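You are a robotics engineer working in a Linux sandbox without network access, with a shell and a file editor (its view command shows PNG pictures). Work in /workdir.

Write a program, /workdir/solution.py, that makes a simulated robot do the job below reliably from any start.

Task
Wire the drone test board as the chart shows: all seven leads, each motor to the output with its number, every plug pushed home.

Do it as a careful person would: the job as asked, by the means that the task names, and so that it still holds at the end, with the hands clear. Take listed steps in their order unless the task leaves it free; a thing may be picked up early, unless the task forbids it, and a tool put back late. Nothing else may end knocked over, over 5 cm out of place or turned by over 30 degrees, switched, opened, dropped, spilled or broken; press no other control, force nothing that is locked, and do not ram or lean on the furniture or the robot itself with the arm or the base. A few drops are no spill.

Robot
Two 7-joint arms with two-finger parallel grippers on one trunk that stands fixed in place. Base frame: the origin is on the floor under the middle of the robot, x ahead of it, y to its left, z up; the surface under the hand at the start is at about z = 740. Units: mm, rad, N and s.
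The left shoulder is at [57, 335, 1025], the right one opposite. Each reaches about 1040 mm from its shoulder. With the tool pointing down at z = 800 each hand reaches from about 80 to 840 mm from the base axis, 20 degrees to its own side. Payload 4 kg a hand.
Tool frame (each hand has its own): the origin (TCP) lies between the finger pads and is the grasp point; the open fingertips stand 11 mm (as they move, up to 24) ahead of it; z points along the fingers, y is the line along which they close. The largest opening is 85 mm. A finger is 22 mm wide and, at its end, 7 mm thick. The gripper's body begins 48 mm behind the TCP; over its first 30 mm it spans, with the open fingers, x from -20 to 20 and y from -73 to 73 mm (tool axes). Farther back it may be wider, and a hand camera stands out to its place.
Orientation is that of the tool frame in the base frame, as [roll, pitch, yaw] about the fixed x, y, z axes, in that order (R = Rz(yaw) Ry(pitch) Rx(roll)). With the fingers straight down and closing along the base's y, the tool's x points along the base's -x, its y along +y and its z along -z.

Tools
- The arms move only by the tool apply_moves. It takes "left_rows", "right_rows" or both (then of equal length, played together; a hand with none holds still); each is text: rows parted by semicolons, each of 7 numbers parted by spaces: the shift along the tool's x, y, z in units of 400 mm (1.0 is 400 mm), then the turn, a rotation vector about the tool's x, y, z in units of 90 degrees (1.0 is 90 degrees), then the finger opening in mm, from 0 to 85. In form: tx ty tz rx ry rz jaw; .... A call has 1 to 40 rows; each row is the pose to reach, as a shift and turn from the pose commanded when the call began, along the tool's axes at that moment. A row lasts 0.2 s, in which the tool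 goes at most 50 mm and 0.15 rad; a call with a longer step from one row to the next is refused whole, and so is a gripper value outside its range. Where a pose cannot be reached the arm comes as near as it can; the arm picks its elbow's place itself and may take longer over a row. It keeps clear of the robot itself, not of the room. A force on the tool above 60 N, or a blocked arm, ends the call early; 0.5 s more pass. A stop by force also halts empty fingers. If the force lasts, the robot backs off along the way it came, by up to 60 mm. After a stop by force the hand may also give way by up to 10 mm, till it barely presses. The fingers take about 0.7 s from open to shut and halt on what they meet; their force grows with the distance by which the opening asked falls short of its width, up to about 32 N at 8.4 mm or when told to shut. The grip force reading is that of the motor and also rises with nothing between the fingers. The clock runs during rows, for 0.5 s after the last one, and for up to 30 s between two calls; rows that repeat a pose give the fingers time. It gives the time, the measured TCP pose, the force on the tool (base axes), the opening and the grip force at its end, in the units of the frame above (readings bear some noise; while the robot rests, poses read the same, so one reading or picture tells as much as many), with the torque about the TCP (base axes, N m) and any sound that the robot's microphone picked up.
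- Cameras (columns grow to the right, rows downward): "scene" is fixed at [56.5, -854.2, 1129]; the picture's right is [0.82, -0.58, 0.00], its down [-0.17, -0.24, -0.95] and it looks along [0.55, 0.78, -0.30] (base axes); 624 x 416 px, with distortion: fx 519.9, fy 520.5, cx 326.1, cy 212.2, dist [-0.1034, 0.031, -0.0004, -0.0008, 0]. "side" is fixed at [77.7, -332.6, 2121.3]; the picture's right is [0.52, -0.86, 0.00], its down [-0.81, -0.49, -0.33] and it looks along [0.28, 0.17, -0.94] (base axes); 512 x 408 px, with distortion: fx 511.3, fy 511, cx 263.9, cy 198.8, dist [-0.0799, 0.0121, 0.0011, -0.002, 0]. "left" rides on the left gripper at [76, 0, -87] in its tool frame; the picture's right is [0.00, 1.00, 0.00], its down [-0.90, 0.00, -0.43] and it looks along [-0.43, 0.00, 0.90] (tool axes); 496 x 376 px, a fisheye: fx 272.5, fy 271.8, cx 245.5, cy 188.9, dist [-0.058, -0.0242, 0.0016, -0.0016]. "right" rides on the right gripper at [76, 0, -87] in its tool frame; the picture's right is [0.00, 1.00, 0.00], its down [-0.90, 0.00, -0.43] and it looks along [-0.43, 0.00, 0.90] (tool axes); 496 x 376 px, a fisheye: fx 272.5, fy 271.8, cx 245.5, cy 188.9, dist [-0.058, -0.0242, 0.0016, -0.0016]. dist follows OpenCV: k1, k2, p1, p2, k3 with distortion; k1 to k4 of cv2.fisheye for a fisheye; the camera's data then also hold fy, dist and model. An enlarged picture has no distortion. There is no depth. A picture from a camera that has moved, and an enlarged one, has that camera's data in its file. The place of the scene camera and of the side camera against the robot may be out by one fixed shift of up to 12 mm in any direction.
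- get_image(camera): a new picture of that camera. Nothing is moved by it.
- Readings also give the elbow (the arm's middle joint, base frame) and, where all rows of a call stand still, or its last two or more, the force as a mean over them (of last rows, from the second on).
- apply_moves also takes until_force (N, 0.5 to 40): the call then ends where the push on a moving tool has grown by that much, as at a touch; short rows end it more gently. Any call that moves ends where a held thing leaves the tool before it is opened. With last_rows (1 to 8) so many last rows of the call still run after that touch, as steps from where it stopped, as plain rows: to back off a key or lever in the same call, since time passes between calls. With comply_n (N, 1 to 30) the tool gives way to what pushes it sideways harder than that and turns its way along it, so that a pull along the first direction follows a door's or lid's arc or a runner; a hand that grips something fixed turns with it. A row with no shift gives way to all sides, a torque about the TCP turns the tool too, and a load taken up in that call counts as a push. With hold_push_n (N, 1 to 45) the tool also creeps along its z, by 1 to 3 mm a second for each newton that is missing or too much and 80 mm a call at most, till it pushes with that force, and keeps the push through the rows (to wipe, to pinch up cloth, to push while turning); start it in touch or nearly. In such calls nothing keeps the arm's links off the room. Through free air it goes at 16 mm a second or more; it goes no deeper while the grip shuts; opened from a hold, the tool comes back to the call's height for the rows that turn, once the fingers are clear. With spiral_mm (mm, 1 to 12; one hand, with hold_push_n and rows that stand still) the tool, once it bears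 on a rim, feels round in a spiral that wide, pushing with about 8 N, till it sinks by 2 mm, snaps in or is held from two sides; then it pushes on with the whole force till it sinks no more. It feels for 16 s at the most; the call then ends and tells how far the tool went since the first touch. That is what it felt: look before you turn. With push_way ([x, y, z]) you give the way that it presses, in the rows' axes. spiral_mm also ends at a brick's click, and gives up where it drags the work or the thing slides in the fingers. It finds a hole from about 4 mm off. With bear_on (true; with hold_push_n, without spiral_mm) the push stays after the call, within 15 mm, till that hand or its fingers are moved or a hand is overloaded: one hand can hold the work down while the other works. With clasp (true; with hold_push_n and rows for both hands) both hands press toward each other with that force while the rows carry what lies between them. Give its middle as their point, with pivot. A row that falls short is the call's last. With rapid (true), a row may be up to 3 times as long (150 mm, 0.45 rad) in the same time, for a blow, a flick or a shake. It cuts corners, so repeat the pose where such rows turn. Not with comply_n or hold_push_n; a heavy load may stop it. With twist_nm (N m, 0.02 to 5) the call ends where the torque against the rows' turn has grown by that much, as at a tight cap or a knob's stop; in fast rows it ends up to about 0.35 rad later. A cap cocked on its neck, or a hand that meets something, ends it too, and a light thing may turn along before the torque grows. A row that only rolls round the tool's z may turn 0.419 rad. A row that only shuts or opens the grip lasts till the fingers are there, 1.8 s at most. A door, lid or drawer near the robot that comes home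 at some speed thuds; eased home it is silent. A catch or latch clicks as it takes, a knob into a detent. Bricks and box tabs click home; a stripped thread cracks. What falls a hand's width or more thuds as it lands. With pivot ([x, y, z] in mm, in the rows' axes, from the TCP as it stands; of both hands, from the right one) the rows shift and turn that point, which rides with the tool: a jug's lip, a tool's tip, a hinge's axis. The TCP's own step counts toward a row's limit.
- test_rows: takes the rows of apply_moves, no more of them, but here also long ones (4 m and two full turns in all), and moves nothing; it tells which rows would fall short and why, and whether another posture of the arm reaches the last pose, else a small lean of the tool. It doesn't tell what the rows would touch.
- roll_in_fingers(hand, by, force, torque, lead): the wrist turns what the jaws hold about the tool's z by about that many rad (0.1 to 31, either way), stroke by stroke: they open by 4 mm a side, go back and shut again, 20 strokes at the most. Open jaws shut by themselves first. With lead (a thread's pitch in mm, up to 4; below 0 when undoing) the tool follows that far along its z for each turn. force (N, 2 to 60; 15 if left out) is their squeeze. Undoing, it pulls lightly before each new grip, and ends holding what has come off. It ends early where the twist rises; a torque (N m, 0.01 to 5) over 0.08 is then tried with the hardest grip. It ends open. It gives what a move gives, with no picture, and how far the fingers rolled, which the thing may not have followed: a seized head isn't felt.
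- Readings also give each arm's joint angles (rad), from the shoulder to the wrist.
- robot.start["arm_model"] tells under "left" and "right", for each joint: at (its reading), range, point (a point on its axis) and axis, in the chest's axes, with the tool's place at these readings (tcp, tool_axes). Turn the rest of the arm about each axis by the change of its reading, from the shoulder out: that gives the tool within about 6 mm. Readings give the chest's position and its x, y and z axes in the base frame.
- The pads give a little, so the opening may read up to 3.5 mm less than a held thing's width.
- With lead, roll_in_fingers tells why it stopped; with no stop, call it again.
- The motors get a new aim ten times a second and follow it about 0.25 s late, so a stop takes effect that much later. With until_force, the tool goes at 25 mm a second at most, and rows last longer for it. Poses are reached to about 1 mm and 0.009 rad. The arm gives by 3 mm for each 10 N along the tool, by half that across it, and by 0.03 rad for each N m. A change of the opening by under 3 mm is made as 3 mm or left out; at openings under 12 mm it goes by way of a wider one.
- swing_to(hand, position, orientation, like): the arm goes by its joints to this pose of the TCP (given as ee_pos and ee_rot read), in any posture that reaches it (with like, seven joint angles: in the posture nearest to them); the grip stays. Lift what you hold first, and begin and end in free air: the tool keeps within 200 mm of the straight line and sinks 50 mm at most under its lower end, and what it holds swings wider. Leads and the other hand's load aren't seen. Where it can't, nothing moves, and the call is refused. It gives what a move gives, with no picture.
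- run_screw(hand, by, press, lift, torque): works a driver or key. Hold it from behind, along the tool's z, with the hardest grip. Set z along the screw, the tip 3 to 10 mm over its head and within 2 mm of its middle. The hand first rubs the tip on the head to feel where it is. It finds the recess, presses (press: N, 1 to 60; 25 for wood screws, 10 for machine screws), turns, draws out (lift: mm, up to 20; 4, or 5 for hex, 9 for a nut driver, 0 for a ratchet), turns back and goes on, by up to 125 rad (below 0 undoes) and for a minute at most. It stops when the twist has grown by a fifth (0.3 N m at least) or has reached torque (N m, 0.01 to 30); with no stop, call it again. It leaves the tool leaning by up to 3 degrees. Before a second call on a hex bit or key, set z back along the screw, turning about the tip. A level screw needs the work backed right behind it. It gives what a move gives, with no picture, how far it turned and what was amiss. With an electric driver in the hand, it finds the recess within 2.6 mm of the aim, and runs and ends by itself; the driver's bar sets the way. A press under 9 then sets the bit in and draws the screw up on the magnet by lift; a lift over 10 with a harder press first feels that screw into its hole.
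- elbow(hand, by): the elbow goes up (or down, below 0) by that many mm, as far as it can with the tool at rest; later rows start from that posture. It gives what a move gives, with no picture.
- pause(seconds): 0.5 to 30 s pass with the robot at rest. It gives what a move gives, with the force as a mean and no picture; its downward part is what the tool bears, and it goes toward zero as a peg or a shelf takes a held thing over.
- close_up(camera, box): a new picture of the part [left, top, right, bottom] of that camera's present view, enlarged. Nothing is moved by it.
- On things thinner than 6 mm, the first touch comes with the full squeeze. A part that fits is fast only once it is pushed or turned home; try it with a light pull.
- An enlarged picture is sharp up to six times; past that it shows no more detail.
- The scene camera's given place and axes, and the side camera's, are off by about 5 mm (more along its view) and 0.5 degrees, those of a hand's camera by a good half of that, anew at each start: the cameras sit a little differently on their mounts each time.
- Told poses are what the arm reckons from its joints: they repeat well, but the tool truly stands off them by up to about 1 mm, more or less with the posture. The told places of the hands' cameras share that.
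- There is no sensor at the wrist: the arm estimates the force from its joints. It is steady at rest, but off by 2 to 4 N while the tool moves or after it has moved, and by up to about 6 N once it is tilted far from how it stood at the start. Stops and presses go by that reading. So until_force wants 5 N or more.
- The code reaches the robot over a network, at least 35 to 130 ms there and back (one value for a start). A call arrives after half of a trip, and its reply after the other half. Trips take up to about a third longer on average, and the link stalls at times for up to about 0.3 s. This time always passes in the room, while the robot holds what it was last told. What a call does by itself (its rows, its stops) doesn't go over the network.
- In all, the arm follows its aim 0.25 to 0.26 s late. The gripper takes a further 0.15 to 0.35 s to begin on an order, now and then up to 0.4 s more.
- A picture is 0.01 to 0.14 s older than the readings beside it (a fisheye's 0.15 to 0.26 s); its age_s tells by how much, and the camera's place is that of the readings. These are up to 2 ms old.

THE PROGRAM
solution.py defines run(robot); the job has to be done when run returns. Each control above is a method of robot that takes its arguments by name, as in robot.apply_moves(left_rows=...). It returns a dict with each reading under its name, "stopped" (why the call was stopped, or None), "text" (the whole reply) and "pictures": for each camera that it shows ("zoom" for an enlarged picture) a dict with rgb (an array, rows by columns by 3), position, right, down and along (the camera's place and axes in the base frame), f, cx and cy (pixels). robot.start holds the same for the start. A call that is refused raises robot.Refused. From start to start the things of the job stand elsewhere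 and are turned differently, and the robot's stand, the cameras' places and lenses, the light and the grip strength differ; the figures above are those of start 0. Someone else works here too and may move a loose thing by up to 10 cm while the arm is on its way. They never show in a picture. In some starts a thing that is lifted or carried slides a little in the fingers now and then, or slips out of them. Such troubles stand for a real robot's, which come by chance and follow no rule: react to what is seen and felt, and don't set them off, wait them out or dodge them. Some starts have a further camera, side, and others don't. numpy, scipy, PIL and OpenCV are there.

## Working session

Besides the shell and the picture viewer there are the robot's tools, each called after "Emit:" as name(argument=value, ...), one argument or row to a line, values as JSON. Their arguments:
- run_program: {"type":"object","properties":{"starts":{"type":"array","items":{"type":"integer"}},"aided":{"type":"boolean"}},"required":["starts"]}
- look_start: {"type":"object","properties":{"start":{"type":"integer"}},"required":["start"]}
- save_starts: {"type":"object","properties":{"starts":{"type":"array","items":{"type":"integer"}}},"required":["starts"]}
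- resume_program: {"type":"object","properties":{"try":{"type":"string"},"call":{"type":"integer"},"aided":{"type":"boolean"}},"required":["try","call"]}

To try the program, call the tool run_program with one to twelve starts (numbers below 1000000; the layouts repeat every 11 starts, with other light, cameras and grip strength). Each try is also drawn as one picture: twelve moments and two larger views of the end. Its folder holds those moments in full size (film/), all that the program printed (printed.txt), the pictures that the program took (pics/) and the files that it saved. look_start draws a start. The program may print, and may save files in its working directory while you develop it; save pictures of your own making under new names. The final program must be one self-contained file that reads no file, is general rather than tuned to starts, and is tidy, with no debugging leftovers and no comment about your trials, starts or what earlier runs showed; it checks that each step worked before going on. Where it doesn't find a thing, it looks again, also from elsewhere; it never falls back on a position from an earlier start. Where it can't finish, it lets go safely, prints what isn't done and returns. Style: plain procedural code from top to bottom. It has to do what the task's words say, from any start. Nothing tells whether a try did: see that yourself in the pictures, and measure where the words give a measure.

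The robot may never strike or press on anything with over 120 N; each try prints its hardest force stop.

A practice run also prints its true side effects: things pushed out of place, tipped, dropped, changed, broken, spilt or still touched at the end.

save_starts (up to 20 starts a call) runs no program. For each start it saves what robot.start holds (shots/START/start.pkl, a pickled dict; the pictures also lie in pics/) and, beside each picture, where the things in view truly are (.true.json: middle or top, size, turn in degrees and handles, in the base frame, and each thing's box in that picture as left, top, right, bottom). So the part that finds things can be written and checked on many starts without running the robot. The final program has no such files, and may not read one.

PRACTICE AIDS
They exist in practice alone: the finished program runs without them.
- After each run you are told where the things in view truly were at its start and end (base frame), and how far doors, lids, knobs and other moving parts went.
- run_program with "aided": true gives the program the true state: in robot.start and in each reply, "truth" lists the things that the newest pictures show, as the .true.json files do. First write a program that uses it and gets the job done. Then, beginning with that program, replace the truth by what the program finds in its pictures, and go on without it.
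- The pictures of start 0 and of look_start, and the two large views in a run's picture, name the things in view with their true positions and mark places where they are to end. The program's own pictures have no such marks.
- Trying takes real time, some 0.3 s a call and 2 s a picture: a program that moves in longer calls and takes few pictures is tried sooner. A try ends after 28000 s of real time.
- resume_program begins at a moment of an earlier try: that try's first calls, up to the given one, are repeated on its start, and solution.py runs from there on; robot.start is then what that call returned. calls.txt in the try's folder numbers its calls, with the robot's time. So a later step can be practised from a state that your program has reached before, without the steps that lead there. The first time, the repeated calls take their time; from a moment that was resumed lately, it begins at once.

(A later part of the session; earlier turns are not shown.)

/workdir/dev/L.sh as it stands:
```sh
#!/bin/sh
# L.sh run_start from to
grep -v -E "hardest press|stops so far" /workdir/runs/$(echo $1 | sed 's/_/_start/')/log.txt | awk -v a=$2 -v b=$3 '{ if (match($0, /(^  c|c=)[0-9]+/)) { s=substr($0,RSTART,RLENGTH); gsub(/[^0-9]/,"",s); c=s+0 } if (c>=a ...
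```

Emit:
run_program(
  starts=[1,3,7,8,13,15,17,21],
  aided=true,
)

```text
start 1: the program ran to its end; ended at 532 s after 285 calls; force stops 0; side effects: none; picture: runs/033_start1/film.png
truly, at the start (base frame, mm): red power lead middle [600.0, 168.0, 743.0]; yellow power plug middle [457.0, 182.0, 745.0], turned -96.0 degrees; yellow power plug middle [744.0, 153.0, 745.0], turned -96.0 degrees; red power lead middle [692.0, -321.0, 746.0]; yellow power plug middle [549.0, -302.0, 746.0], turned -98.0 degrees; yellow power plug middle [835.0, -332.0, 745.0], turned -92.0 degrees; red power lead middle [602.0, 245.0, 743.0]; yellow power plug middle [458.0, 253.0, 745.0], turned -93.0 degrees; yellow power plug middle [746.0, 238.0, 745.0], turned -93.0 degrees; red power lead middle [658.0, -321.0, 743.0]; yellow power plug middle [521.0, -364.0, 745.0], turned -78.0 degrees; yellow power plug middle [791.0, -265.0, 745.0], turned -67.0 degrees; black barrel lead middle [679.0, 307.0, 743.0]; black barrel plug middle [535.0, 317.0, 745.0], turned -94.0 degrees; black barrel plug middle [822.0, 298.0, 745.0], turned -94.0 degrees; blue network lead middle [587.0, -395.0, 744.0]
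truly, at the end (base frame, mm): red power lead middle [600.0, 168.0, 743.0]; yellow power plug middle [457.0, 182.0, 745.0], turned -96.0 degrees; yellow power plug middle [744.0, 153.0, 745.0], turned -96.0 degrees; red power lead middle [692.0, -319.0, 743.0]; yellow power plug middle [549.0, -300.0, 745.0], turned -102.0 degrees; yellow power plug middle [835.0, -324.0, 745.0], turned -88.0 degrees; red power lead middle [602.0, 245.0, 743.0]; yellow power plug middle [458.0, 253.0, 745.0], turned -93.0 degrees; yellow power plug middle [746.0, 238.0, 745.0], turned -93.0 degrees; red power lead middle [574.0, 42.0, 863.0]; yellow power plug middle [615.0, 6.0, 789.0], turned 90.0 degrees; yellow power plug middle [551.0, 78.0, 789.0], turned 90.0 degrees; black barrel lead middle [607.0, -46.0, 864.0]; black barrel plug middle [553.0, -50.0, 789.0], turned 90.0 degrees; black barrel plug middle [637.0, -50.0, 789.0], turned 90.0 degrees; blue network lead middle [582.0, 33.0, 865.0]
hub 12 V to computer 12 V: injected: the held thing left the tool
LAN to SCANNER: injected: the held thing left the tool
All seven leads are plugged in.

start 3: the program ran to its end; ended at 817 s after 452 calls; force stops 0; side effects: ib network a on the floor; ib network b on the floor; picture: runs/033_start3/film.png
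truly, at the start (base frame, mm): red power lead middle [655.0, 216.0, 743.0]; yellow power plug middle [516.0, 180.0, 745.0], turned -75.0 degrees; yellow power plug middle [795.0, 253.0, 745.0], turned -75.0 degrees; red power lead middle [578.0, -279.0, 743.0]; yellow power plug middle [435.0, -296.0, 745.0], turned -83.0 degrees; yellow power plug middle [721.0, -262.0, 745.0], turned -83.0 degrees; red power lead middle [666.0, 286.0, 744.0]; yellow power plug middle [526.0, 252.0, 746.0], turned -74.0 degrees; yellow power plug middle [807.0, 315.0, 745.0], turned -78.0 degrees; red power lead middle [548.0, -342.0, 743.0]; yellow power plug middle [404.0, -356.0, 745.0], turned -84.0 degrees; yellow power plug middle [691.0, -329.0, 745.0], turned -84.0 degrees; black barrel lead middle [569.0, 219.0, 743.0]; black barrel plug middle [425.0, 220.0, 745.0], turned -91.0 degrees; black barrel plug middle [712.0, 214.0, 746.0], turned -95.0 degrees; blue network lead middle [680.0, -397.0, 744.0]
truly, at the end (base frame, mm): red power lead middle [602.0, 63.0, 850.0]; yellow power plug middle [551.0, 78.0, 789.0], turned 90.0 degrees; yellow power plug middle [615.0, 6.0, 789.0], turned 90.0 degrees; red power lead middle [578.0, -277.0, 743.0]; yellow power plug middle [434.0, -282.0, 745.0], turned -91.0 degrees; yellow power plug middle [721.0, -262.0, 745.0], turned -83.0 degrees; red power lead middle [666.0, 286.0, 744.0]; yellow power plug middle [526.0, 252.0, 746.0], turned -74.0 degrees; yellow power plug middle [807.0, 315.0, 745.0], turned -78.0 degrees; red power lead middle [548.0, -342.0, 743.0]; yellow power plug middle [404.0, -356.0, 745.0], turned -84.0 degrees; yellow power plug middle [691.0, -329.0, 745.0], turned -84.0 degrees; black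 barrel lead middle [612.0, -41.0, 853.0]; black barrel plug middle [553.0, -50.0, 789.0], turned 90.0 degrees; black barrel plug middle [637.0, -50.0, 789.0], turned 90.0 degrees; blue network lead middle [252.0, -237.0, 6.0]
hub 12 V to computer 12 V: stopped in row 24 (right hand): the arm was blocked
hub 12 V to computer 12 V: injected: the held thing left the tool
OUT 2 to MOTOR 2: injected: the held thing left the tool
LAN to SCANNER: injected: the held thing left the tool
LAN to SCANNER: the right hand ended 155 mm and 0 degrees short of its goal
LAN to SCANNER: the right hand ended 191 mm and 1 degrees short of its goal
LAN to SCANNER: the right hand ended 194 mm and 0 degrees short of its goal
LAN to SCANNER: the right hand ended 192 mm and 1 degrees short of its goal
LAN to SCANNER: the right hand ended 193 mm and 1 degrees short of its goal
LAN to SCANNER: the right hand ended 192 mm and 0 degrees short of its goal
LAN to SCANNER: the right hand ended 192 mm and 0 degrees short of its goal
LAN to SCANNER: the right hand ended 192 mm and 0 degrees short of its goal
LAN to SCANNER: the right hand ended 190 mm and 1 degrees short of its goal
while letting go: the right hand ended 192 mm and 0 degrees short of its goal
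while letting go: the right hand ended 190 mm and 1 degrees short of its goal
LAN to SCANNER: no blue lead is to be seen
LAN to SCANNER: no blue lead is to be seen
Not done: LAN to SCANNER

start 7: the program ran to its end; ended at 797 s after 410 calls; force stops 1, the hardest at 60 N; side effects: none; picture: runs/033_start7/film.png
truly, at the start (base frame, mm): red power lead middle [632.0, 176.0, 743.0]; yellow power plug middle [488.0, 174.0, 745.0], turned -84.0 degrees; yellow power plug middle [775.0, 163.0, 745.0], turned -98.0 degrees; red power lead middle [659.0, -321.0, 743.0]; yellow power plug middle [521.0, -281.0, 745.0], turned -103.0 degrees; yellow power plug middle [798.0, -360.0, 745.0], turned -102.0 degrees; red power lead middle [597.0, 213.0, 743.0]; yellow power plug middle [453.0, 215.0, 745.0], turned -91.0 degrees; yellow power plug middle [741.0, 210.0, 745.0], turned -91.0 degrees; red power lead middle [646.0, -339.0, 746.0]; yellow power plug middle [510.0, -383.0, 745.0], turned -78.0 degrees; yellow power plug middle [770.0, -268.0, 746.0], turned -53.0 degrees; black barrel lead middle [667.0, 318.0, 743.0]; black barrel plug middle [526.0, 287.0, 745.0], turned -75.0 degrees; black barrel plug middle [807.0, 347.0, 745.0], turned -78.0 degrees; blue network lead middle [629.0, -439.0, 744.0]
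truly, at the end (base frame, mm): red power lead middle [631.0, 167.0, 743.0]; yellow power plug middle [488.0, 174.0, 745.0], turned -91.0 degrees; yellow power plug middle [775.0, 163.0, 745.0], turned -91.0 degrees; red power lead middle [659.0, -321.0, 743.0]; yellow power plug middle [521.0, -281.0, 745.0], turned -103.0 degrees; yellow power plug middle [798.0, -360.0, 745.0], turned -102.0 degrees; red power lead middle [597.0, 210.0, 743.0]; yellow power plug middle [453.0, 215.0, 745.0], turned -91.0 degrees; yellow power plug middle [741.0, 210.0, 745.0], turned -88.0 degrees; red power lead middle [606.0, 55.0, 834.0]; yellow power plug middle [615.0, 6.0, 789.0], turned 90.0 degrees; yellow power plug middle [551.0, 78.0, 789.0], turned 90.0 degrees; black barrel lead middle [604.0, -46.0, 819.0]; black barrel plug middle [637.0, -50.0, 789.0], turned -90.0 degrees; black barrel plug middle [553.0, -50.0, 789.0], turned -91.0 degrees; blue network lead middle [582.0, 33.0, 865.0]
hub 12 V to computer 12 V: injected: the held thing left the tool
OUT 2 to MOTOR 2: the hanging plug faces the wrong way
OUT 2 to MOTOR 2: injected: the held thing left the tool
All seven leads are plugged in.

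start 8: the program ran to its end; ended at 697 s after 377 calls; force stops 0; side effects: none; picture: runs/033_start8/film.png
truly, at the start (base frame, mm): red power lead middle [668.0, 196.0, 745.0]; yellow power plug middle [525.0, 203.0, 746.0], turned -99.0 degrees; yellow power plug middle [812.0, 198.0, 745.0], turned -89.0 degrees; red power lead middle [593.0, -275.0, 744.0]; yellow power plug middle [451.0, -254.0, 745.0], turned -99.0 degrees; yellow power plug middle [736.0, -294.0, 748.0], turned -97.0 degrees; red power lead middle [593.0, 201.0, 743.0]; yellow power plug middle [457.0, 156.0, 745.0], turned -78.0 degrees; yellow power plug middle [727.0, 255.0, 745.0], turned -70.0 degrees; red power lead middle [671.0, -299.0, 743.0]; yellow power plug middle [528.0, -290.0, 745.0], turned -88.0 degrees; yellow power plug middle [812.0, -329.0, 745.0], turned -105.0 degrees; black barrel lead middle [650.0, 348.0, 743.0]; black barrel plug middle [511.0, 383.0, 745.0], turned -106.0 degrees; black barrel plug middle [787.0, 305.0, 745.0], turned -111.0 degrees; blue network lead middle [636.0, -388.0, 744.0]
truly, at the end (base frame, mm): red power lead middle [666.0, 185.0, 743.0]; yellow power plug middle [523.0, 178.0, 745.0], turned -89.0 degrees; yellow power plug middle [810.0, 198.0, 745.0], turned -85.0 degrees; red power lead middle [593.0, -275.0, 744.0]; yellow power plug middle [451.0, -254.0, 745.0], turned -99.0 degrees; yellow power plug middle [736.0, -294.0, 748.0], turned -97.0 degrees; red power lead middle [591.0, 42.0, 864.0]; yellow power plug middle [551.0, 78.0, 789.0], turned 90.0 degrees; yellow power plug middle [615.0, 6.0, 789.0], turned 90.0 degrees; red power lead middle [671.0, -299.0, 743.0]; yellow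 power plug middle [528.0, -290.0, 745.0], turned -88.0 degrees; yellow power plug middle [812.0, -329.0, 745.0], turned -105.0 degrees; black barrel lead middle [603.0, -57.0, 865.0]; black barrel plug middle [637.0, -50.0, 789.0], turned -90.0 degrees; black barrel plug middle [552.0, -50.0, 789.0], turned -90.0 degrees; blue network lead middle [580.0, 37.0, 865.0]
hub 12 V to computer 12 V: injected: the held thing left the tool
OUT 2 to MOTOR 2: the hanging plug faces the wrong way
OUT 2 to MOTOR 2: injected: the held thing left the tool
LAN to SCANNER: injected: the held thing left the tool
All seven leads are plugged in.

start 13: the program ran to its end; ended at 573 s after 325 calls; force stops 0; side effects: none; picture: runs/033_start13/film.png
truly, at the start (base frame, mm): red power lead middle [577.0, 187.0, 743.0]; yellow power plug middle [434.0, 168.0, 745.0], turned -83.0 degrees; yellow power plug middle [720.0, 205.0, 745.0], turned -83.0 degrees; red power lead middle [666.0, -270.0, 743.0]; yellow power plug middle [522.0, -272.0, 745.0], turned -89.0 degrees; yellow power plug middle [810.0, -268.0, 745.0], turned -89.0 degrees; red power lead middle [682.0, 261.0, 743.0]; yellow power plug middle [538.0, 253.0, 745.0], turned -87.0 degrees; yellow power plug middle [826.0, 269.0, 745.0], turned -87.0 degrees; red power lead middle [697.0, -349.0, 743.0]; yellow power plug middle [555.0, -368.0, 745.0], turned -83.0 degrees; yellow power plug middle [840.0, -330.0, 745.0], turned -83.0 degrees; black barrel lead middle [573.0, 342.0, 743.0]; black barrel plug middle [439.0, 392.0, 745.0], turned -108.0 degrees; black barrel plug middle [708.0, 294.0, 745.0], turned -107.0 degrees; blue network lead middle [594.0, -316.0, 744.0]
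truly, at the end (base frame, mm): red power lead middle [577.0, 187.0, 743.0]; yellow power plug middle [434.0, 168.0, 745.0], turned -83.0 degrees; yellow power plug middle [720.0, 205.0, 745.0], turned -83.0 degrees; red power lead middle [581.0, 41.0, 863.0]; yellow power plug middle [615.0, 6.0, 789.0], turned 90.0 degrees; yellow power plug middle [551.0, 78.0, 789.0], turned 90.0 degrees; red power lead middle [639.0, 378.0, 745.0]; yellow power plug middle [671.0, 518.0, 746.0], turned 167.0 degrees; yellow power plug middle [611.0, 237.0, 746.0], turned 170.0 degrees; red power lead middle [697.0, -349.0, 743.0]; yellow power plug middle [554.0, -368.0, 745.0], turned -83.0 degrees; yellow power plug middle [840.0, -330.0, 745.0], turned -83.0 degrees; black barrel lead middle [599.0, -59.0, 866.0]; black barrel plug middle [553.0, -50.0, 789.0], turned 90.0 degrees; black barrel plug middle [637.0, -50.0, 789.0], turned 90.0 degrees; blue network lead middle [584.0, 32.0, 865.0]
hub 12 V to computer 12 V: injected: the held thing left the tool
OUT 2 to MOTOR 2: injected: the held thing left the tool
All seven leads are plugged in.

start 15: the program ran to its end; ended at 1329 s after 789 calls; force stops 0; side effects: ib video b on the floor; picture: runs/033_start15/film.png
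truly, at the start (base frame, mm): red power lead middle [548.0, 176.0, 743.0]; yellow power plug middle [404.0, 186.0, 745.0], turned -94.0 degrees; yellow power plug middle [691.0, 166.0, 745.0], turned -94.0 degrees; red power lead middle [646.0, -308.0, 743.0]; yellow power plug middle [507.0, -269.0, 745.0], turned -106.0 degrees; yellow power plug middle [784.0, -347.0, 745.0], turned -106.0 degrees; red power lead middle [567.0, 237.0, 743.0]; yellow power plug middle [423.0, 230.0, 745.0], turned -87.0 degrees; yellow power plug middle [711.0, 244.0, 745.0], turned -87.0 degrees; red power lead middle [554.0, -345.0, 743.0]; yellow power plug middle [410.0, -345.0, 745.0], turned -90.0 degrees; yellow power plug middle [698.0, -345.0, 745.0], turned -90.0 degrees; black barrel lead middle [567.0, 288.0, 743.0]; black barrel plug middle [423.0, 285.0, 745.0], turned -89.0 degrees; black barrel plug middle [711.0, 290.0, 745.0], turned -89.0 degrees; blue network lead middle [674.0, -434.0, 744.0]
truly, at the end (base frame, mm): red power lead middle [548.0, 176.0, 743.0]; yellow power plug middle [404.0, 186.0, 745.0], turned -94.0 degrees; yellow power plug middle [691.0, 166.0, 745.0], turned -94.0 degrees; red power lead middle [646.0, -308.0, 743.0]; yellow power plug middle [507.0, -269.0, 745.0], turned -106.0 degrees; yellow power plug middle [784.0, -347.0, 745.0], turned -106.0 degrees; red power lead middle [573.0, -141.0, 858.0]; yellow power plug middle [615.0, -106.0, 789.0], turned 90.0 degrees; yellow power plug middle [551.0, -178.0, 789.0], turned 90.0 degrees; red power lead middle [554.0, -345.0, 743.0]; yellow power plug middle [410.0, -345.0, 745.0], turned -90.0 degrees; yellow power plug middle [698.0, -345.0, 745.0], turned -90.0 degrees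; black barrel lead middle [616.0, -22.0, 842.0]; black barrel plug middle [553.0, -50.0, 789.0], turned 90.0 degrees; black barrel plug middle [637.0, -50.0, 789.0], turned 90.0 degrees; blue network lead middle [674.0, -434.0, 744.0]
hub 12 V to computer 12 V: injected: the held thing left the tool
hub 12 V to computer 12 V: the hanging plug is not to be made out
OUT 4 to MOTOR 4: the hanging plug faces the wrong way
OUT 4 to MOTOR 4: injected: the held thing left the tool
USB to CAMERA: injected: the held thing left the tool
USB to CAMERA: no white lead is to be seen
USB to CAMERA: no white lead is to be seen
USB to CAMERA: no white lead is to be seen
USB to CAMERA: no white lead is to be seen
Not done: USB to CAMERA

start 17: the program ran to its end; ended at 1207 s after 590 calls; force stops 0; side effects: none; picture: runs/033_start17/film.png
truly, at the start (base frame, mm): red power lead middle [645.0, 238.0, 743.0]; yellow power plug middle [505.0, 204.0, 745.0], turned -73.0 degrees; yellow power plug middle [788.0, 257.0, 745.0], turned -86.0 degrees; red power lead middle [557.0, -303.0, 743.0]; yellow power plug middle [413.0, -304.0, 745.0], turned -90.0 degrees; yellow power plug middle [701.0, -302.0, 745.0], turned -90.0 degrees; red power lead middle [576.0, 240.0, 746.0]; yellow power plug middle [433.0, 253.0, 745.0], turned -90.0 degrees; yellow power plug middle [715.0, 205.0, 746.0], turned -109.0 degrees; red power lead middle [675.0, -354.0, 743.0]; yellow power plug middle [531.0, -340.0, 745.0], turned -95.0 degrees; yellow power plug middle [818.0, -367.0, 745.0], turned -95.0 degrees; black barrel lead middle [657.0, 305.0, 743.0]; black barrel plug middle [517.0, 273.0, 745.0], turned -77.0 degrees; black barrel plug middle [797.0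, 338.0, 745.0], turned -77.0 degrees; blue network lead middle [680.0, -420.0, 744.0]
truly, at the end (base frame, mm): red power lead middle [645.0, 238.0, 743.0]; yellow power plug middle [505.0, 204.0, 745.0], turned -73.0 degrees; yellow power plug middle [788.0, 257.0, 745.0], turned -86.0 degrees; red power lead middle [608.0, -155.0, 827.0]; yellow power plug middle [551.0, -178.0, 789.0], turned 90.0 degrees; yellow power plug middle [615.0, -106.0, 789.0], turned 90.0 degrees; red power lead middle [576.0, 240.0, 746.0]; yellow power plug middle [433.0, 253.0, 745.0], turned -90.0 degrees; yellow power plug middle [715.0, 205.0, 746.0], turned -109.0 degrees; red power lead middle [675.0, -354.0, 743.0]; yellow power plug middle [531.0, -340.0, 745.0], turned -95.0 degrees; yellow power plug middle [818.0, -367.0, 745.0], turned -95.0 degrees; black barrel lead middle [604.0, -52.0, 866.0]; black barrel plug middle [553.0, -50.0, 789.0], turned 90.0 degrees; black barrel plug middle [637.0, -50.0, 789.0], turned 90.0 degrees; blue network lead middle [680.0, -420.0, 744.0]
OUT 4 to MOTOR 4: the hanging plug faces the wrong way
OUT 4 to MOTOR 4: injected: the held thing left the tool
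USB to CAMERA: injected: the held thing left the tool
USB to CAMERA: the right hand ended 59 mm and 3 degrees short of its goal
USB to CAMERA: the right hand ended 11 mm and 3 degrees short of its goal
USB to CAMERA: the right hand ended 57 mm and 2 degrees short of its goal
USB to CAMERA: the right hand ended 11 mm and 1 degrees short of its goal
USB to CAMERA: the fingers missed the hanging plug
USB to CAMERA: the hanging plug is not to be made out
USB to CAMERA: the fingers missed the hanging plug
All seven leads are plugged in.

start 21: the program ran to its end; ended at 654 s after 355 calls; force stops 0; side effects: none; picture: runs/033_start21/film.png
truly, at the start (base frame, mm): red power lead middle [558.0, 186.0, 743.0]; yellow power plug middle [415.0, 165.0, 745.0], turned -82.0 degrees; yellow power plug middle [701.0, 206.0, 745.0], turned -82.0 degrees; red power lead middle [571.0, -273.0, 743.0]; yellow power plug middle [428.0, -263.0, 745.0], turned -94.0 degrees; yellow power plug middle [715.0, -284.0, 745.0], turned -94.0 degrees; red power lead middle [625.0, 241.0, 743.0]; yellow power plug middle [481.0, 246.0, 745.0], turned -92.0 degrees; yellow power plug middle [769.0, 235.0, 745.0], turned -92.0 degrees; red power lead middle [630.0, -328.0, 745.0]; yellow power plug middle [493.0, -371.0, 745.0], turned -71.0 degrees; yellow power plug middle [770.0, -293.0, 745.0], turned -78.0 degrees; black barrel lead middle [582.0, 291.0, 743.0]; black barrel plug middle [438.0, 289.0, 745.0], turned -89.0 degrees; black barrel plug middle [726.0, 293.0, 745.0], turned -89.0 degrees; blue network lead middle [629.0, -333.0, 744.0]
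truly, at the end (base frame, mm): red power lead middle [558.0, 186.0, 743.0]; yellow power plug middle [415.0, 165.0, 745.0], turned -82.0 degrees; yellow power plug middle [701.0, 206.0, 745.0], turned -82.0 degrees; red power lead middle [572.0, -271.0, 743.0]; yellow power plug middle [428.0, -263.0, 745.0], turned -94.0 degrees; yellow power plug middle [715.0, -283.0, 745.0], turned -98.0 degrees; red power lead middle [599.0, -146.0, 860.0]; yellow power plug middle [615.0, -106.0, 789.0], turned 90.0 degrees; yellow power plug middle [551.0, -178.0, 789.0], turned 90.0 degrees; red power lead middle [631.0, -328.0, 745.0]; yellow power plug middle [493.0, -371.0, 745.0], turned -71.0 degrees; yellow power plug middle [770.0, -293.0, 745.0], turned -78.0 degrees; black barrel lead middle [604.0, -52.0, 866.0]; black barrel plug middle [553.0, -50.0, 789.0], turned 90.0 degrees; black barrel plug middle [637.0, -50.0, 789.0], turned 90.0 degrees; blue network lead middle [629.0, -333.0, 744.0]
OUT 4 to MOTOR 4: injected: the held thing left the tool
USB to CAMERA: injected: the held thing left the tool
All seven leads are plugged in.
```

```bash
cd /workdir; grep -n "FAULT in\|TROUBLE\|thud" runs/033_start3/log.txt | cut -c1-170 | head -12; c=$(grep "TROUBLE injected" runs/033_start3/log.txt | tail -1 | sed -E 's/.* c=([0-9]+).*/\1/'); dev/L.sh 033_3 $((c-12)) $((c+14)) 190
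```

```text
49:t=106.0 c=47 TROUBLE stopped in row 24 (right hand): the arm was blocked; the commanded pose is now the measured one grip={'left': 'flat', 'right': 'good'} stuck=0
57:     >> heard: thud
166:FAULT in plug_second {'right': 'black', 'left': 'black'} {'left': 'good', 'right': None}
174:t=243.5 c=116 TROUBLE injected: the held thing left the tool grip={'left': 'good', 'right': None} stuck=0
435:FAULT in plug_second {'right': 'red', 'left': 'red'} {'left': 'good', 'right': None}
443:t=484.7 c=249 TROUBLE injected: the held thing left the tool grip={'left': 'good', 'right': None} stuck=0
453:     >> heard: thud
609:FAULT in take_hanging {'right': 'blue', 'left': 'blue across'} {'left': None, 'right': 'flat'}
612:     >> heard: thud
618:t=637.6 c=329 TROUBLE injected: the held thing left the tool grip={'left': None, 'right': 'flat'} stuck=0
656:t=673.5 c=348 TROUBLE the right hand ended 155 mm and 0 degrees short of its goal grip={'left': None, 'right': 'flat'} stuck=0
666:t=678.2 c=352 TROUBLE the right hand ended 191 mm and 1 degrees short of its goal grip={'left': None, 'right': 'flat'} stuck=0
n067 t=615.4 c=317 survey None found=[]
n068 t=615.4 c=318 survey None found=[(0.66, 541.0, -418.0), (0.26, 808.0, -379.0)]
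 c319 t=618.6 l [504.5 308.9 964.8] q=[1.6 -2. -1.7 -1. ] sw=82 w=84.8 | r [540.6 -418.2 964.8] q=[1.4 -2. -1.8 -0.7] sw=82 w=34.8
 c320 t=620.6 r [541.4 -417.1 845.7] q=[1.6 -1.8 -1.6 -0.8] sw=82 w=34.8
n069 t=620.6 c=321 lying blue at [540. -416.9 746.3] axis [-0.99 -0.14 -0.01] yaw 8 merits=[1.18 1.18 1.19 0.77 0.77 0.77] edge=False band=0.01
t=620.6 c=321 room crowded=0.0 shift=(0, 0)
 c322 t=622.8 r [539.6 -416.9 781.3] q=[1.7 -1.7 -1.5 -0.7] sw=83 w=26.7
 c323 t=624.7 {'until_force': 8} r [539.7 -417.2 765.5] q=[1.7 -1.7 -1.5 -0.7] sw=83 w=26.7
 c324 t=625.9 r [539.8 -417.2 765.6] q=[1.7 -1.7 -1.5 -0.7] sw=83 w=15.1
 c325 t=629.2 r [650.1 -400.9 1096.1] q=[0.5 -2. -2. -0.1] sw=73 w=15.1
 c326 t=633.6 r [449. -390. 1089.4] q=[1.5 -2.5 -1.7 1. ] sw=57 w=14.9
FAULT in take_hanging {'right': 'blue', 'left': 'blue across'} {'left': None, 'right': 'flat'}
INJECT right 2
 c327 t=635.3 l [496.1 266.5 965.5] q=[1.7 -2. -1.7 -0.8] sw=89 w=84.8 | r [469.2 -307.2 1088.3] q=[1.4 -2.4 -1.7 1.1] sw=58 w=39.7
 >> heard: thud
 c328 t=636.2 r [468.9 -307.6 1088.4] q=[1.4 -2.4 -1.7 1.1] sw=58 w=39.7
 c329 t=637.6 r [468.9 -307.6 1088.4] q=[1.4 -2.4 -1.7 1.1] sw=58 w=0.0
t=637.6 c=329 TROUBLE injected: the held thing left the tool grip={'left': None, 'right': 'flat'} stuck=0
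 c330 t=639.2 pause {'seconds': 1} 
 c331 t=640.6 l [492.7 273.7 1024.6] q=[1.6 -2.1 -1.7 -0.7] sw=88 w=84.8
 c332 t=642.3 l [505.2 310.2 964.2] q=[1.6 -2.1 -1.7 -1. ] sw=79 w=84.8
 c333 t=643.7 r [468.9 -307.6 1088.4] q=[1.4 -2.4 -1.7 1.1] sw=58 w=34.8
 c334 t=645.1 r [468.2 -306.4 1149.3] q=[1.2 -2.4 -1.9 1.1] sw=59 w=34.8
 c335 t=649.0 r [505. -310.3 963.8] q=[1.6 -2.6 -1.2 -0.5] sw=33 w=34.8
 c336 t=651.1 elbow 'right', 'by': -141.7425797065787} r [504.8 -310.8 963.9] q=[1.6 -2.1 -1.7 -1. ] sw=77 w=34.8
 c337 t=653.0 l [505. 310.1 965.3] q=[1.6 -2.1 -1.7 -1. ] sw=79 w=84.8 | r [505. -310.3 965.1] q=[1.6 -2.1 -1.7 -1. ] sw=76 w=85.3
n070 t=653.0 c=338 survey None found=[]
n071 t=653.0 c=339 survey None found=[(0.4, 494.0, -244.0), (0.4, 377.0, -503.0)]
 c340 t=655.7 l [504.7 309.1 965.2] q=[1.6 -2.1 -1.7 -1. ] sw=79 w=84.8 | r [494.2 -243.7 965.1] q=[1.6 -2.1 -1.6 -1.1] sw=74 w=35.1
 c341 t=657.7 r [493.1 -243.4 846. ] q=[1.8 -1.9 -1.4 -1.2] sw=74 w=35.1
n072 t=657.7 c=342 lying blue at [492.3 -244.1 748.9] axis [0.65 0.76 -0.05] yaw -231 merits=[0.84 0.76 0.75 1.15 1.15 1.15] edge=True band=-0.07
t=657.7 c=342 room crowded=0.01 shift=(0, 0)
 c343 t=663.4 r [492.6 -244.7 817.1] q=[1.8 -1.7 -1.7 1.5] sw=94 w=24.0
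```

```bash
cd /workdir && grep -n "FAULT in\|TROUBLE\|thud" runs/033_start15/log.txt | cut -c1-170 | head -14; c=$(grep "TROUBLE injected" runs/033_start15/log.txt | tail -1 | sed -E 's/.* c=([0-9]+).*/\1/'); dev/L.sh 033_15 $((c-8)) $((c+10)) 190
```

```text
63:FAULT in turn_down {'right': 'black', 'left': 'black'} {'left': 'good', 'right': 'good'}
68:t=137.3 c=67 TROUBLE injected: the held thing left the tool grip={'left': 'good', 'right': 'good'} stuck=0
87:t=170.8 c=84 TROUBLE the hanging plug is not to be made out grip={'left': None, 'right': 'good'} stuck=1
203:t=346.5 c=176 TROUBLE the hanging plug faces the wrong way grip={'left': 'flat', 'right': None} stuck=3
259:FAULT in turn_down {'left': 'red', 'right': 'red'} {'left': 'good', 'right': 'good'}
264:t=471.9 c=235 TROUBLE injected: the held thing left the tool grip={'left': 'good', 'right': 'good'} stuck=0
360:FAULT in take_hanging {'left': 'white', 'right': 'white across'} {'left': 'flat', 'right': None}
363:     >> heard: thud
366:     >> heard: thud, thud
367:t=612.9 c=307 TROUBLE injected: the held thing left the tool grip={'left': 'flat', 'right': None} stuck=0
488:t=795.1 c=427 TROUBLE no white lead is to be seen grip={'left': None, 'right': None} stuck=3
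610:t=974.1 c=548 TROUBLE no white lead is to be seen grip={'left': None, 'right': None} stuck=7
732:t=1153.8 c=669 TROUBLE no white lead is to be seen grip={'left': None, 'right': None} stuck=3
849:t=1322.7 c=785 TROUBLE no white lead is to be seen grip={'left': None, 'right': None} stuck=7
n069 t=593.9 c=299 lying white at [472.2 369.7 744.4] axis [-1. -0.05 -0.01] yaw 3 merits=[1.28 1.28 1.28 0.48 0.47 0.34] edge=False band=-0.0
t=593.9 c=299 room crowded=0.0 shift=(0, 0)
 c300 t=596.1 l [472.7 370. 780.1] q=[1.9 -1.7 -1.5 -1.1] sw=84 w=28.4
 c301 t=597.8 {'until_force': 8} l [472.4 369.3 764.5] q=[1.9 -1.7 -1.5 -1.1] sw=83 w=28.4
 c302 t=598.9 l [472.4 369.2 764.5] q=[1.9 -1.7 -1.5 -1.1] sw=83 w=16.8
 c303 t=602.1 l [581.9 377.1 1095.5] q=[1. -2.2 -1.9 -0.5] sw=67 w=16.8
 c304 t=606.7 l [449.8 390.1 1088.8] q=[1.5 -2.4 -1.7 1. ] sw=58 w=17.2
FAULT in take_hanging {'left': 'white', 'right': 'white across'} {'left': 'flat', 'right': None}
INJECT left 14
 c305 t=610.7 l [536. 8.3 1083.7] q=[0.7 -2.2 -1.9 1.8] sw=68 w=39.9 | r [466.3 -111.6 962.9] q=[1.7 -2. -1.6 0.4] sw=115 w=85.1
 >> heard: thud
 c306 t=611.5 l [536.1 8.5 1083.8] q=[0.7 -2.2 -1.9 1.8] sw=67 w=39.9
 c307 t=612.9 l [536.1 8.5 1083.9] q=[0.7 -2.2 -1.9 1.8] sw=67 w=0.0
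 >> heard: thud, thud
t=612.9 c=307 TROUBLE injected: the held thing left the tool grip={'left': 'flat', 'right': None} stuck=0
 c308 t=614.5 pause {'seconds': 1} 
 c309 t=615.9 l [536.1 8.5 1083.9] q=[0.7 -2.2 -1.9 1.8] sw=67 w=34.6
 c310 t=617.3 l [532.7 11.3 1143.8] q=[0.5 -2.2 -2. 1.9] sw=63 w=34.6
 c311 t=619.3 l [532.2 11.6 1144.3] q=[0.5 -2.3 -2. 1.2] sw=58 w=34.6
 c312 t=623.3 l [505.2 310. 963.5] q=[1.6 -2.7 -1.2 -0.4] sw=26 w=34.6
 c313 t=624.7 r [472.9 -143. 1015.3] q=[1.6 -2. -1.7 0.5] sw=117 w=85.1
 c314 t=628.5 r [504.9 -309.5 964.7] q=[1.6 -2.1 -1.7 -1. ] sw=80 w=85.1
 c315 t=631.0 elbow 'left', 'by': -155.01271800100955} l [505.2 309.5 963.9] q=[1.6 -2.1 -1.7 -1. ] sw=77 w=34.6
 c316 t=632.9 l [504.8 309.9 965.1] q=[1.6 -2.1 -1.7 -1. ] sw=77 w=85.1 | r [504.8 -309.5 964.6] q=[1.6 -2.1 -1.7 -1. ] sw=80 w=85.1
n070 t=632.9 c=317 survey None found=[(0.23, 793.0, 293.0), (0.18, 641.0, 604.0), (0.17, 349.0, 237.0), (0.15, 354.0, 205.0), (0.15, 383.0, 603.0), (0.15, 349.0, 280.0)]
```

```bash
cd /workdir && for f in runs/0*/log.txt; do n=$(grep -c "seated" $f); grep -h "TROUBLE.*left the tool" $f | grep -v injected | sed -E "s#^#$(echo $f | cut -c6-17) #; s/the held thing left the tool; the commanded pose is now the measured one//" | cut -c1-150; done; echo; for f in runs/02[379]*/log.txt; do echo -n "$(grep -c seated $f) "; done; grep -h "thud" runs/02[3789]*/log.txt | wc -l
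```

```text
018_start4/l t=376.3 c=217 TROUBLE stopped in row 4 (right hand):  grip={'left': 'good', 'right': 'good'}
018_start5/l t=271.7 c=145 TROUBLE stopped in row 28 (left hand):  grip={'left': 'good', 'right': 'good'}
020_start10/ t=2250.6 c=1188 TROUBLE stopped in row 4 (right hand):  grip={'left': 'good', 'right': 'good'} stuck=0
020_start8/l t=891.1 c=493 TROUBLE stopped in row 17 (left hand):  grip={'left': 'good', 'right': 'good'} stuck=0
020_start8/l t=969.6 c=528 TROUBLE stopped in row 10 (left hand):  grip={'left': 'good', 'right': 'good'} stuck=0
020_start8/l t=2527.6 c=1313 TROUBLE stopped in row 17 (right hand):  grip={'left': 'good', 'right': 'good'} stuck=0
027_start10/ t=135.6 c=66 TROUBLE stopped in row 14 (left hand):  grip={'left': 'good', 'right': 'good'} stuck=0
027_start10/ t=346.2 c=173 TROUBLE stopped in row 23 (right hand):  grip={'left': 'good', 'right': 'good'} stuck=0
029_start10/ t=884.9 c=493 TROUBLE stopped in row 12 (left hand):  grip={'left': 'good', 'right': 'good'} stuck=0
029_start2/l t=482.9 c=280 TROUBLE stopped in row 22 (right hand):  grip={'left': 'good', 'right': 'flat'} stuck=0
029_start4/l t=520.4 c=305 TROUBLE stopped in row 4 (right hand):  grip={'left': 'good', 'right': 'good'} stuck=0

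14 12 14 14 14 14 6 6 14 14 14 14 15 14 14 14 12
```

```bash
cd /workdir && dev/L.sh 033_3 343 353 190; dev/L.sh 033_3 40 54 190
```

```text
 c343 t=663.4 r [492.6 -244.7 817.1] q=[1.8 -1.7 -1.7 1.5] sw=94 w=24.0
 c344 t=666.2 r [493.1 -243.9 780.5] q=[1.8 -1.6 -1.7 2.7] sw=95 w=24.0
 c345 t=667.9 {'until_force': 8} r [492.1 -244.5 766.1] q=[1.8 -1.6 -1.7 2.7] sw=95 w=24.0
 c346 t=669.0 r [492.3 -244.5 766.2] q=[1.8 -1.6 -1.7 2.7] sw=95 w=11.9
 c347 t=672.2 r [419.7 -326.9 1094.9] q=[1.6 -2.2 -2. 2.9] sw=89 w=11.9
 c348 t=673.5 r [452.4 -375.1 1092.8] q=[1.5 -2.1 -2.1 3.1] sw=93 w=11.9
 >> right hand out of reach, approached as far as the arm can: row 3 (row 3: joint 6, 7 at its end (1 is at the shoulder); short by 28.0 mm and 0.0 rad)
t=673.5 c=348 TROUBLE the right hand ended 155 mm and 0 degrees short of its goal grip={'left': None, 'right': 'flat'} stuck=0
 c349 t=675.0 pause {'seconds': 1} 
 c350 t=676.2 l [504.9 310.9 964.4] q=[1.6 -2.1 -1.7 -1. ] sw=79 w=84.8
 c351 t=677.5 r [452.6 -374.7 1090.4] q=[1.5 -2.1 -2. 3.1] sw=93 w=11.9
 c352 t=678.2 r [454.6 -379.2 1089.1] q=[1.5 -2.1 -2. 3.1] sw=93 w=11.9
 >> right hand out of reach, approached as far as the arm can: row 1 (row 1: joint 6, 7 at its end (1 is at the shoulder); short by 8.0 mm and 0.0 rad)
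t=678.2 c=352 TROUBLE the right hand ended 191 mm and 1 degrees short of its goal grip={'left': None, 'right': 'flat'} stuck=0
 c353 t=679.8 pause {'seconds': 1} 
n006 t=91.1 c=40 second black at [445.2 15.5 818.7] axis [-0.01 0.04 -1. ] yaw -269 TRUE [-0.5 1.2 -0.3] tilt 2/2 share=0.9
t=91.1 c=40 pose away=-1.43 ahead=2.27 aside=-0.25
 c41 t=94.4 elbow 'right', 'by': -68.60508795952072} r [425.3 -108.4 964.4] q=[2. -2. -1.1 -0.2] sw=86 w=85.3
 c42 t=96.5 r [446.2 -22.8 880. ] q=[1.9 -1.9 -1. 0.1] sw=89 w=60.5
n007 t=96.5 c=43 closer black at [445.1 14.3 819.3] axis [-0.01 0.04 -1. ] yaw -269 TRUE [0.4 1.1 0.3] tilt 2/2 share=0.91
 c44 t=98.5 r [445.3 7. 835.1] q=[1.9 -1.7 -1. 0. ] sw=88 w=60.5
 c45 t=100.1 r [445.4 6.7 835.1] q=[1.9 -1.7 -1. 0. ] sw=88 w=12.7
n008 t=100.1 c=46 held black at [445.6 12.2 819.9] axis [0. 0.04 -1. ] yaw -269 TRUE [-1.8 0.5 0.9] tilt 2/2 share=0.81 moved=[-0.1 -0.2 -0.8 0.6 -0. 0. ] grip=[0.2 -0.2 -0.7 0.6 0.1 0. ]
 c47 t=106.0 l [452.2 90. 966.9] q=[1.9 -2.4 -0.8 0.6] sw=79 w=12.7 | r [451.8 59. 1139.7] q=[2.1 1.2 -1. 0.2] sw=82 w=1.6
 >> stopped in row 24 (right hand): the arm was blocked; the commanded pose is now the measured one
t=106.0 c=47 TROUBLE stopped in row 24 (right hand): the arm was blocked; the commanded pose is now the measured one grip={'left': 'flat', 'right': 'good'} stuck=0
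 c48 t=107.7 pause {'seconds': 1} 
 c49 t=109.5 r [453.2 59.2 1138.7] q=[2.1 1.2 -1. 0.2] sw=82 w=35.6
 c50 t=110.9 r [437.9 12.7 1106.2] q=[2.2 1.4 -1. 0.2] sw=82 w=35.6
 c51 t=121.8 swing 'right', 'position': [450, -280, 950]} r [450. -279.7 950.3] q=[1.8 -2.2 -1.5 -1.1] sw=68 w=35.6
 >> heard: thud
 c52 t=123.2 r [505.3 -310.5 964.2] q=[1.6 -2.1 -1.6 -0.9] sw=71 w=35.6
 c53 t=127.7 l [444.8 69.5 1085. ] q=[1.2 -2.5 -1.7 0.4] sw=53 w=12.7 | r [464.3 -108.1 965.1] q=[1.7 -2. -1.5 0.5] sw=107 w=85.3
 c54 t=134.3 pause {'seconds': 6.0} 
```

```bash
cd /workdir && cat dev/flips.py; cat > dev/lethang.py <<'E'
import sys,re,numpy as np
rows=[]
for f in sys.argv[1:]:
    last={}
    for l in open(f):
        ms=list(re.finditer(r'([lr]) \[([^]]*)\] q=\[([^]]*)\] sw=(-?\d+)',l))
        for m in ms:
            h=m.group(1); p=np.array(m.group(2).split(),float); q=np.array(m.group(3).split(),float); sw=int(m.group(4))
            if h in last and len(ms)==2 and p[2]>1130 and last[h][0][2]<940: rows.append((q[1],f[5:16],l.split()[0],h,last[h],p,q,sw))
            last[h]=(p,q,sw)
rows.sort(key=lambda r:-r[0]); print(len(rows))
for r in rows[:8]+rows[len(rows)//2:len(rows)//2+2]+rows[-3:]: print(*r[1:4],'from',*r[4],'to',*r[5:])
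E
python3 dev/lethang.py runs/029*/log.txt runs/033*/log.txt runs/028*/log.txt; sed -n 1,80p dev/c3.py | head -60
```

```text
import re,sys,glob
for f in sys.argv[1:]:
    last={}; prev={}
    for l in open(f):
        if not l.startswith("  c"): continue
        for m in re.finditer(r"\b([lr]) \[([^\]]*)\] q=\[([^\]]*)\] sw=(-?\d+)",l):
            h=m[1]; q=[float(v) for v in m[3].split()]; s=q[2]>0
            cur="%s %s %s q=%s sw=%s"%(l.split()[0],l.split()[2],[round(float(v)) for v in m[2].split()],q,m[4])
            if h in last and s and not last[h]: print(f.split('/')[1],h,"\n   ",prev[h][-2],"\n   ",prev[h][-1],"\n   ",cur)
            last[h]=s; prev[h]=(prev.get(h,[""])+[cur])[-2:]
109
029_start0/ c47 l from [444.9  33.4 849.2] [ 1.9 -1.8 -1.1  0.1] 90 to [ 470.7  -31.3 1180.8] [ 2.1  1.2 -1.   0.3] 87
029_start0/ c125 r from [446.1 -34.1 848.5] [ 1.9 -1.8 -1.1  0.1] 89 to [ 472.    30.  1180.8] [ 2.1  1.2 -1.   0.2] 87
029_start0/ c203 r from [443.6   5.4 833.9] [ 1.9 -1.7 -1.   0. ] 89 to [ 471.9   32.4 1180.7] [ 2.1  1.2 -1.1  0.2] 83
029_start0/ c277 l from [444.   32.1 848. ] [ 1.9 -1.8 -1.1  0.1] 89 to [ 472.1  -31.1 1181.1] [ 2.1  1.2 -1.   0.2] 85
029_start0/ c355 r from [444.5 -33.6 848.6] [ 2.  -1.8 -1.1  0. ] 87 to [ 472.3   30.4 1181.4] [ 2.1  1.2 -1.1  0.2] 83
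029_start0/ c437 r from [469.5 -26.5 839.4] [ 1.7 -1.9 -1.2  0.6] 96 to [ 470.8   28.8 1180.7] [ 2.1  1.2 -1.   0.3] 89
029_start0/ c512 l from [457.   30.5 846.5] [ 1.7 -1.9 -1.3  0.6] 98 to [ 471.   -30.1 1180.5] [ 2.1  1.2 -1.   0.3] 90
029_start10 c47 r from [445.8 -33.4 848.6] [ 1.9 -1.8 -1.   0.1] 87 to [ 471.8   28.4 1181.1] [ 2.1  1.2 -1.1  0.2] 84
029_start9/ c510 l from [460.1  30.2 842.4] [ 1.7 -1.9 -1.3  0.6] 97 to [ 470.8  -30.9 1180.5] [ 2.1  1.2 -1.   0.3] 88
033_start1/ c128 l from [445.3  32.9 848. ] [ 1.9 -1.8 -1.1  0. ] 89 to [ 471.9  -29.2 1181.9] [ 2.1  1.2 -1.   0.2] 87
033_start8/ c76 r from [418.5  -1.4 836.9] [ 2.4 -0.9 -1.1 -1.2] 88 to [ 471.2   31.  1179. ] [ 2.1  1.1 -1.5 -0. ] 52
029_start2/ c280 l from [445.1  29.8 841.6] [ 1.9 -1.8 -1.1  0.1] 89 to [ 473.6  -30.4 1170. ] [ 2.2  1.  -1.1  0.3] 85
028_start6/ c1556 r from [418.9 -36.4 848.9] [ 2.  -1.7 -1.1 -0.5] 96 to [ 479.3   33.  1152.5] [ 2.3  0.8 -1.2  0.3] 81
exec(open('/workdir/dev/ctl.py').read().split("if __name__=='__main__':\n    rig")[0])
rig.kind={'left':'red','right':'red'}; h='right'; rig.grip={'left':'good','right':'good'}
def ez(q): return fk(h,q)[2][3][2]
def rep(name,q,poses):
    Q=follow(h,q.copy(),poses,n=10)
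    print('%-28s q6 %.2f..%.2f q4max %.2f q5 %.1f..%.1f q7 %.1f..%.1f ez>=%d  sw: %s'%(name,min(-Q[:,5]),max(-Q[:,5]),Q[:,3].max(),Q[:,4].min(),Q[:,4].max(),Q[:,6].min(),Q[:,6].max(),min(ez(q) for q in Q),' '.join('%.0f'%swivel(h,q) for q in Q[::10]))); return Q[-1]
def reset(q,s):
    p,R,_,_=fk(h,q); T=frame(p,R)
    # walk along the self-motion
    for _ in range(400):
        d=s-swivel(h,q)
        if abs(d)<1: break
        p,R,P,A=fk(h,q); J=np.vstack([np.cross(A,p-P).T,300*A.T]); n=np.linalg.svd(J)[2][-1]
        if (swivel(h,q+0.01*n)-swivel(h,q))*d<0: n=-n
        q=follow(h,q+0.02*n,[T],n=1)[-1]
    return q
if __name__=='__main__':
  ps=passage(rig,h); top=showing_pose(rig,h)
  for yaw,ah,asd,dx,dy in ((0,0,0,0,0),(-30,0,0,0,30),(45,0,0,0,0),(0,20,0,20,0),(0,-10,0,-20,0),(0,0,20,0,30),(0,0,-20,0,-30)):
    g=grasp_pose(plug_at([445+dx,-24+dy,830],turn(Y,-ah)@turn(X,asd)@turn(Z,-yaw)@facing(h)))
    q=solve(h,g,95)
    q=rep('up %s'%((yaw,ah,asd),),q,[shifted(between(g,ps,.5),20*X),ps,top])
    rep('   down',q,[shifted(top,-20*Z),ps,*side_by_side(rig,h)])
  g=grasp_pose(plug_at([445,-24,830],facing(h))); q=rep('up',solve(h,g,95),[shifted(between(g,ps,.5),20*X),ps,top])
  for tw in (-45,-25,25,45,70):
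    q2=rep('twist %d'%tw,q,[showing_pose(rig,h,tw)]); rep('   back down',q2,[shifted(top,-20*Z),ps,*side_by_side(rig,h)])
  for s in (80,90,95,105):
    rep('in_front %d'%s,solve(h,in_front(rig,h),s),[ps,top])
  rep('top->front',q,[ps,in_front(rig,h)])
  for s in (80,95,105):
    g=side_by_side(rig,h)[0]; rep('sbs0 up %d'%s,solve(h,g,s),[shifted(between(g,ps,.5),20*X),ps,top])
```

```bash
cd /workdir && grep -A4 "  c47 " runs/033_start3/log.txt | cut -c1-260; grep -A1 "  c48 \|  c49 " runs/033_start3/log.txt | cut -c1-260; ls runs/033_start3/film; sed -n 47p runs/033_start3/calls.txt | cut -c1-300; grep -l "arm was blocked" runs/*/log.txt
```

```text
  c47 t=106.0 apply  l [452.2  90.  966.9] q=[ 1.9 -2.4 -0.8  0.6] sw=79 F=[0.2, -0.7, 10.3] w=12.7 | r [ 451.8   59.  1139.7] q=[ 2.1  1.2 -1.   0.2] sw=82 F=[1.3, -2.8, -11.2] w=1.6
     >> stops so far: 1
     >> stopped in row 24 (right hand): the arm was blocked; the commanded pose is now the measured one
t=106.0 c=47 TROUBLE stopped in row 24 (right hand): the arm was blocked; the commanded pose is now the measured one grip={'left': 'flat', 'right': 'good'} stuck=0
  c48 t=107.7 pause {'seconds': 1} 
  c48 t=107.7 pause {'seconds': 1} 
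     >> stops so far: 1
  c49 t=109.5 apply  r [ 453.2   59.2 1138.7] q=[ 2.1  1.2 -1.   0.2] sw=82 F=[1.0, -2.5, -3.4] w=35.6
     >> stops so far: 1
00_0s.png
01_36s.png
02_74s.png
03_106s.png
04_150s.png
05_189s.png
06_272s.png
07_342s.png
08_426s.png
09_531s.png
10_733s.png
11_817s.png
47 106.0 s apply_moves
runs/020_start10/log.txt
runs/020_start6/log.txt
runs/020_start8/log.txt
runs/033_start3/log.txt
```

```bash
cd /workdir && python3 -c "
import cv2
a=cv2.imread('runs/033_start3/film/03_106s.png'); print(a.shape); cv2.imwrite('v/a.png',cv2.resize(a,None,fx=2,fy=2,interpolation=cv2.INTER_CUBIC))"; grep -h -B1 "arm was blocked; the commanded pose is now the measured one$" runs/020*/log.txt | grep "^  c" | cut -c1-200 | head
```

```text
(400, 640, 3)
```

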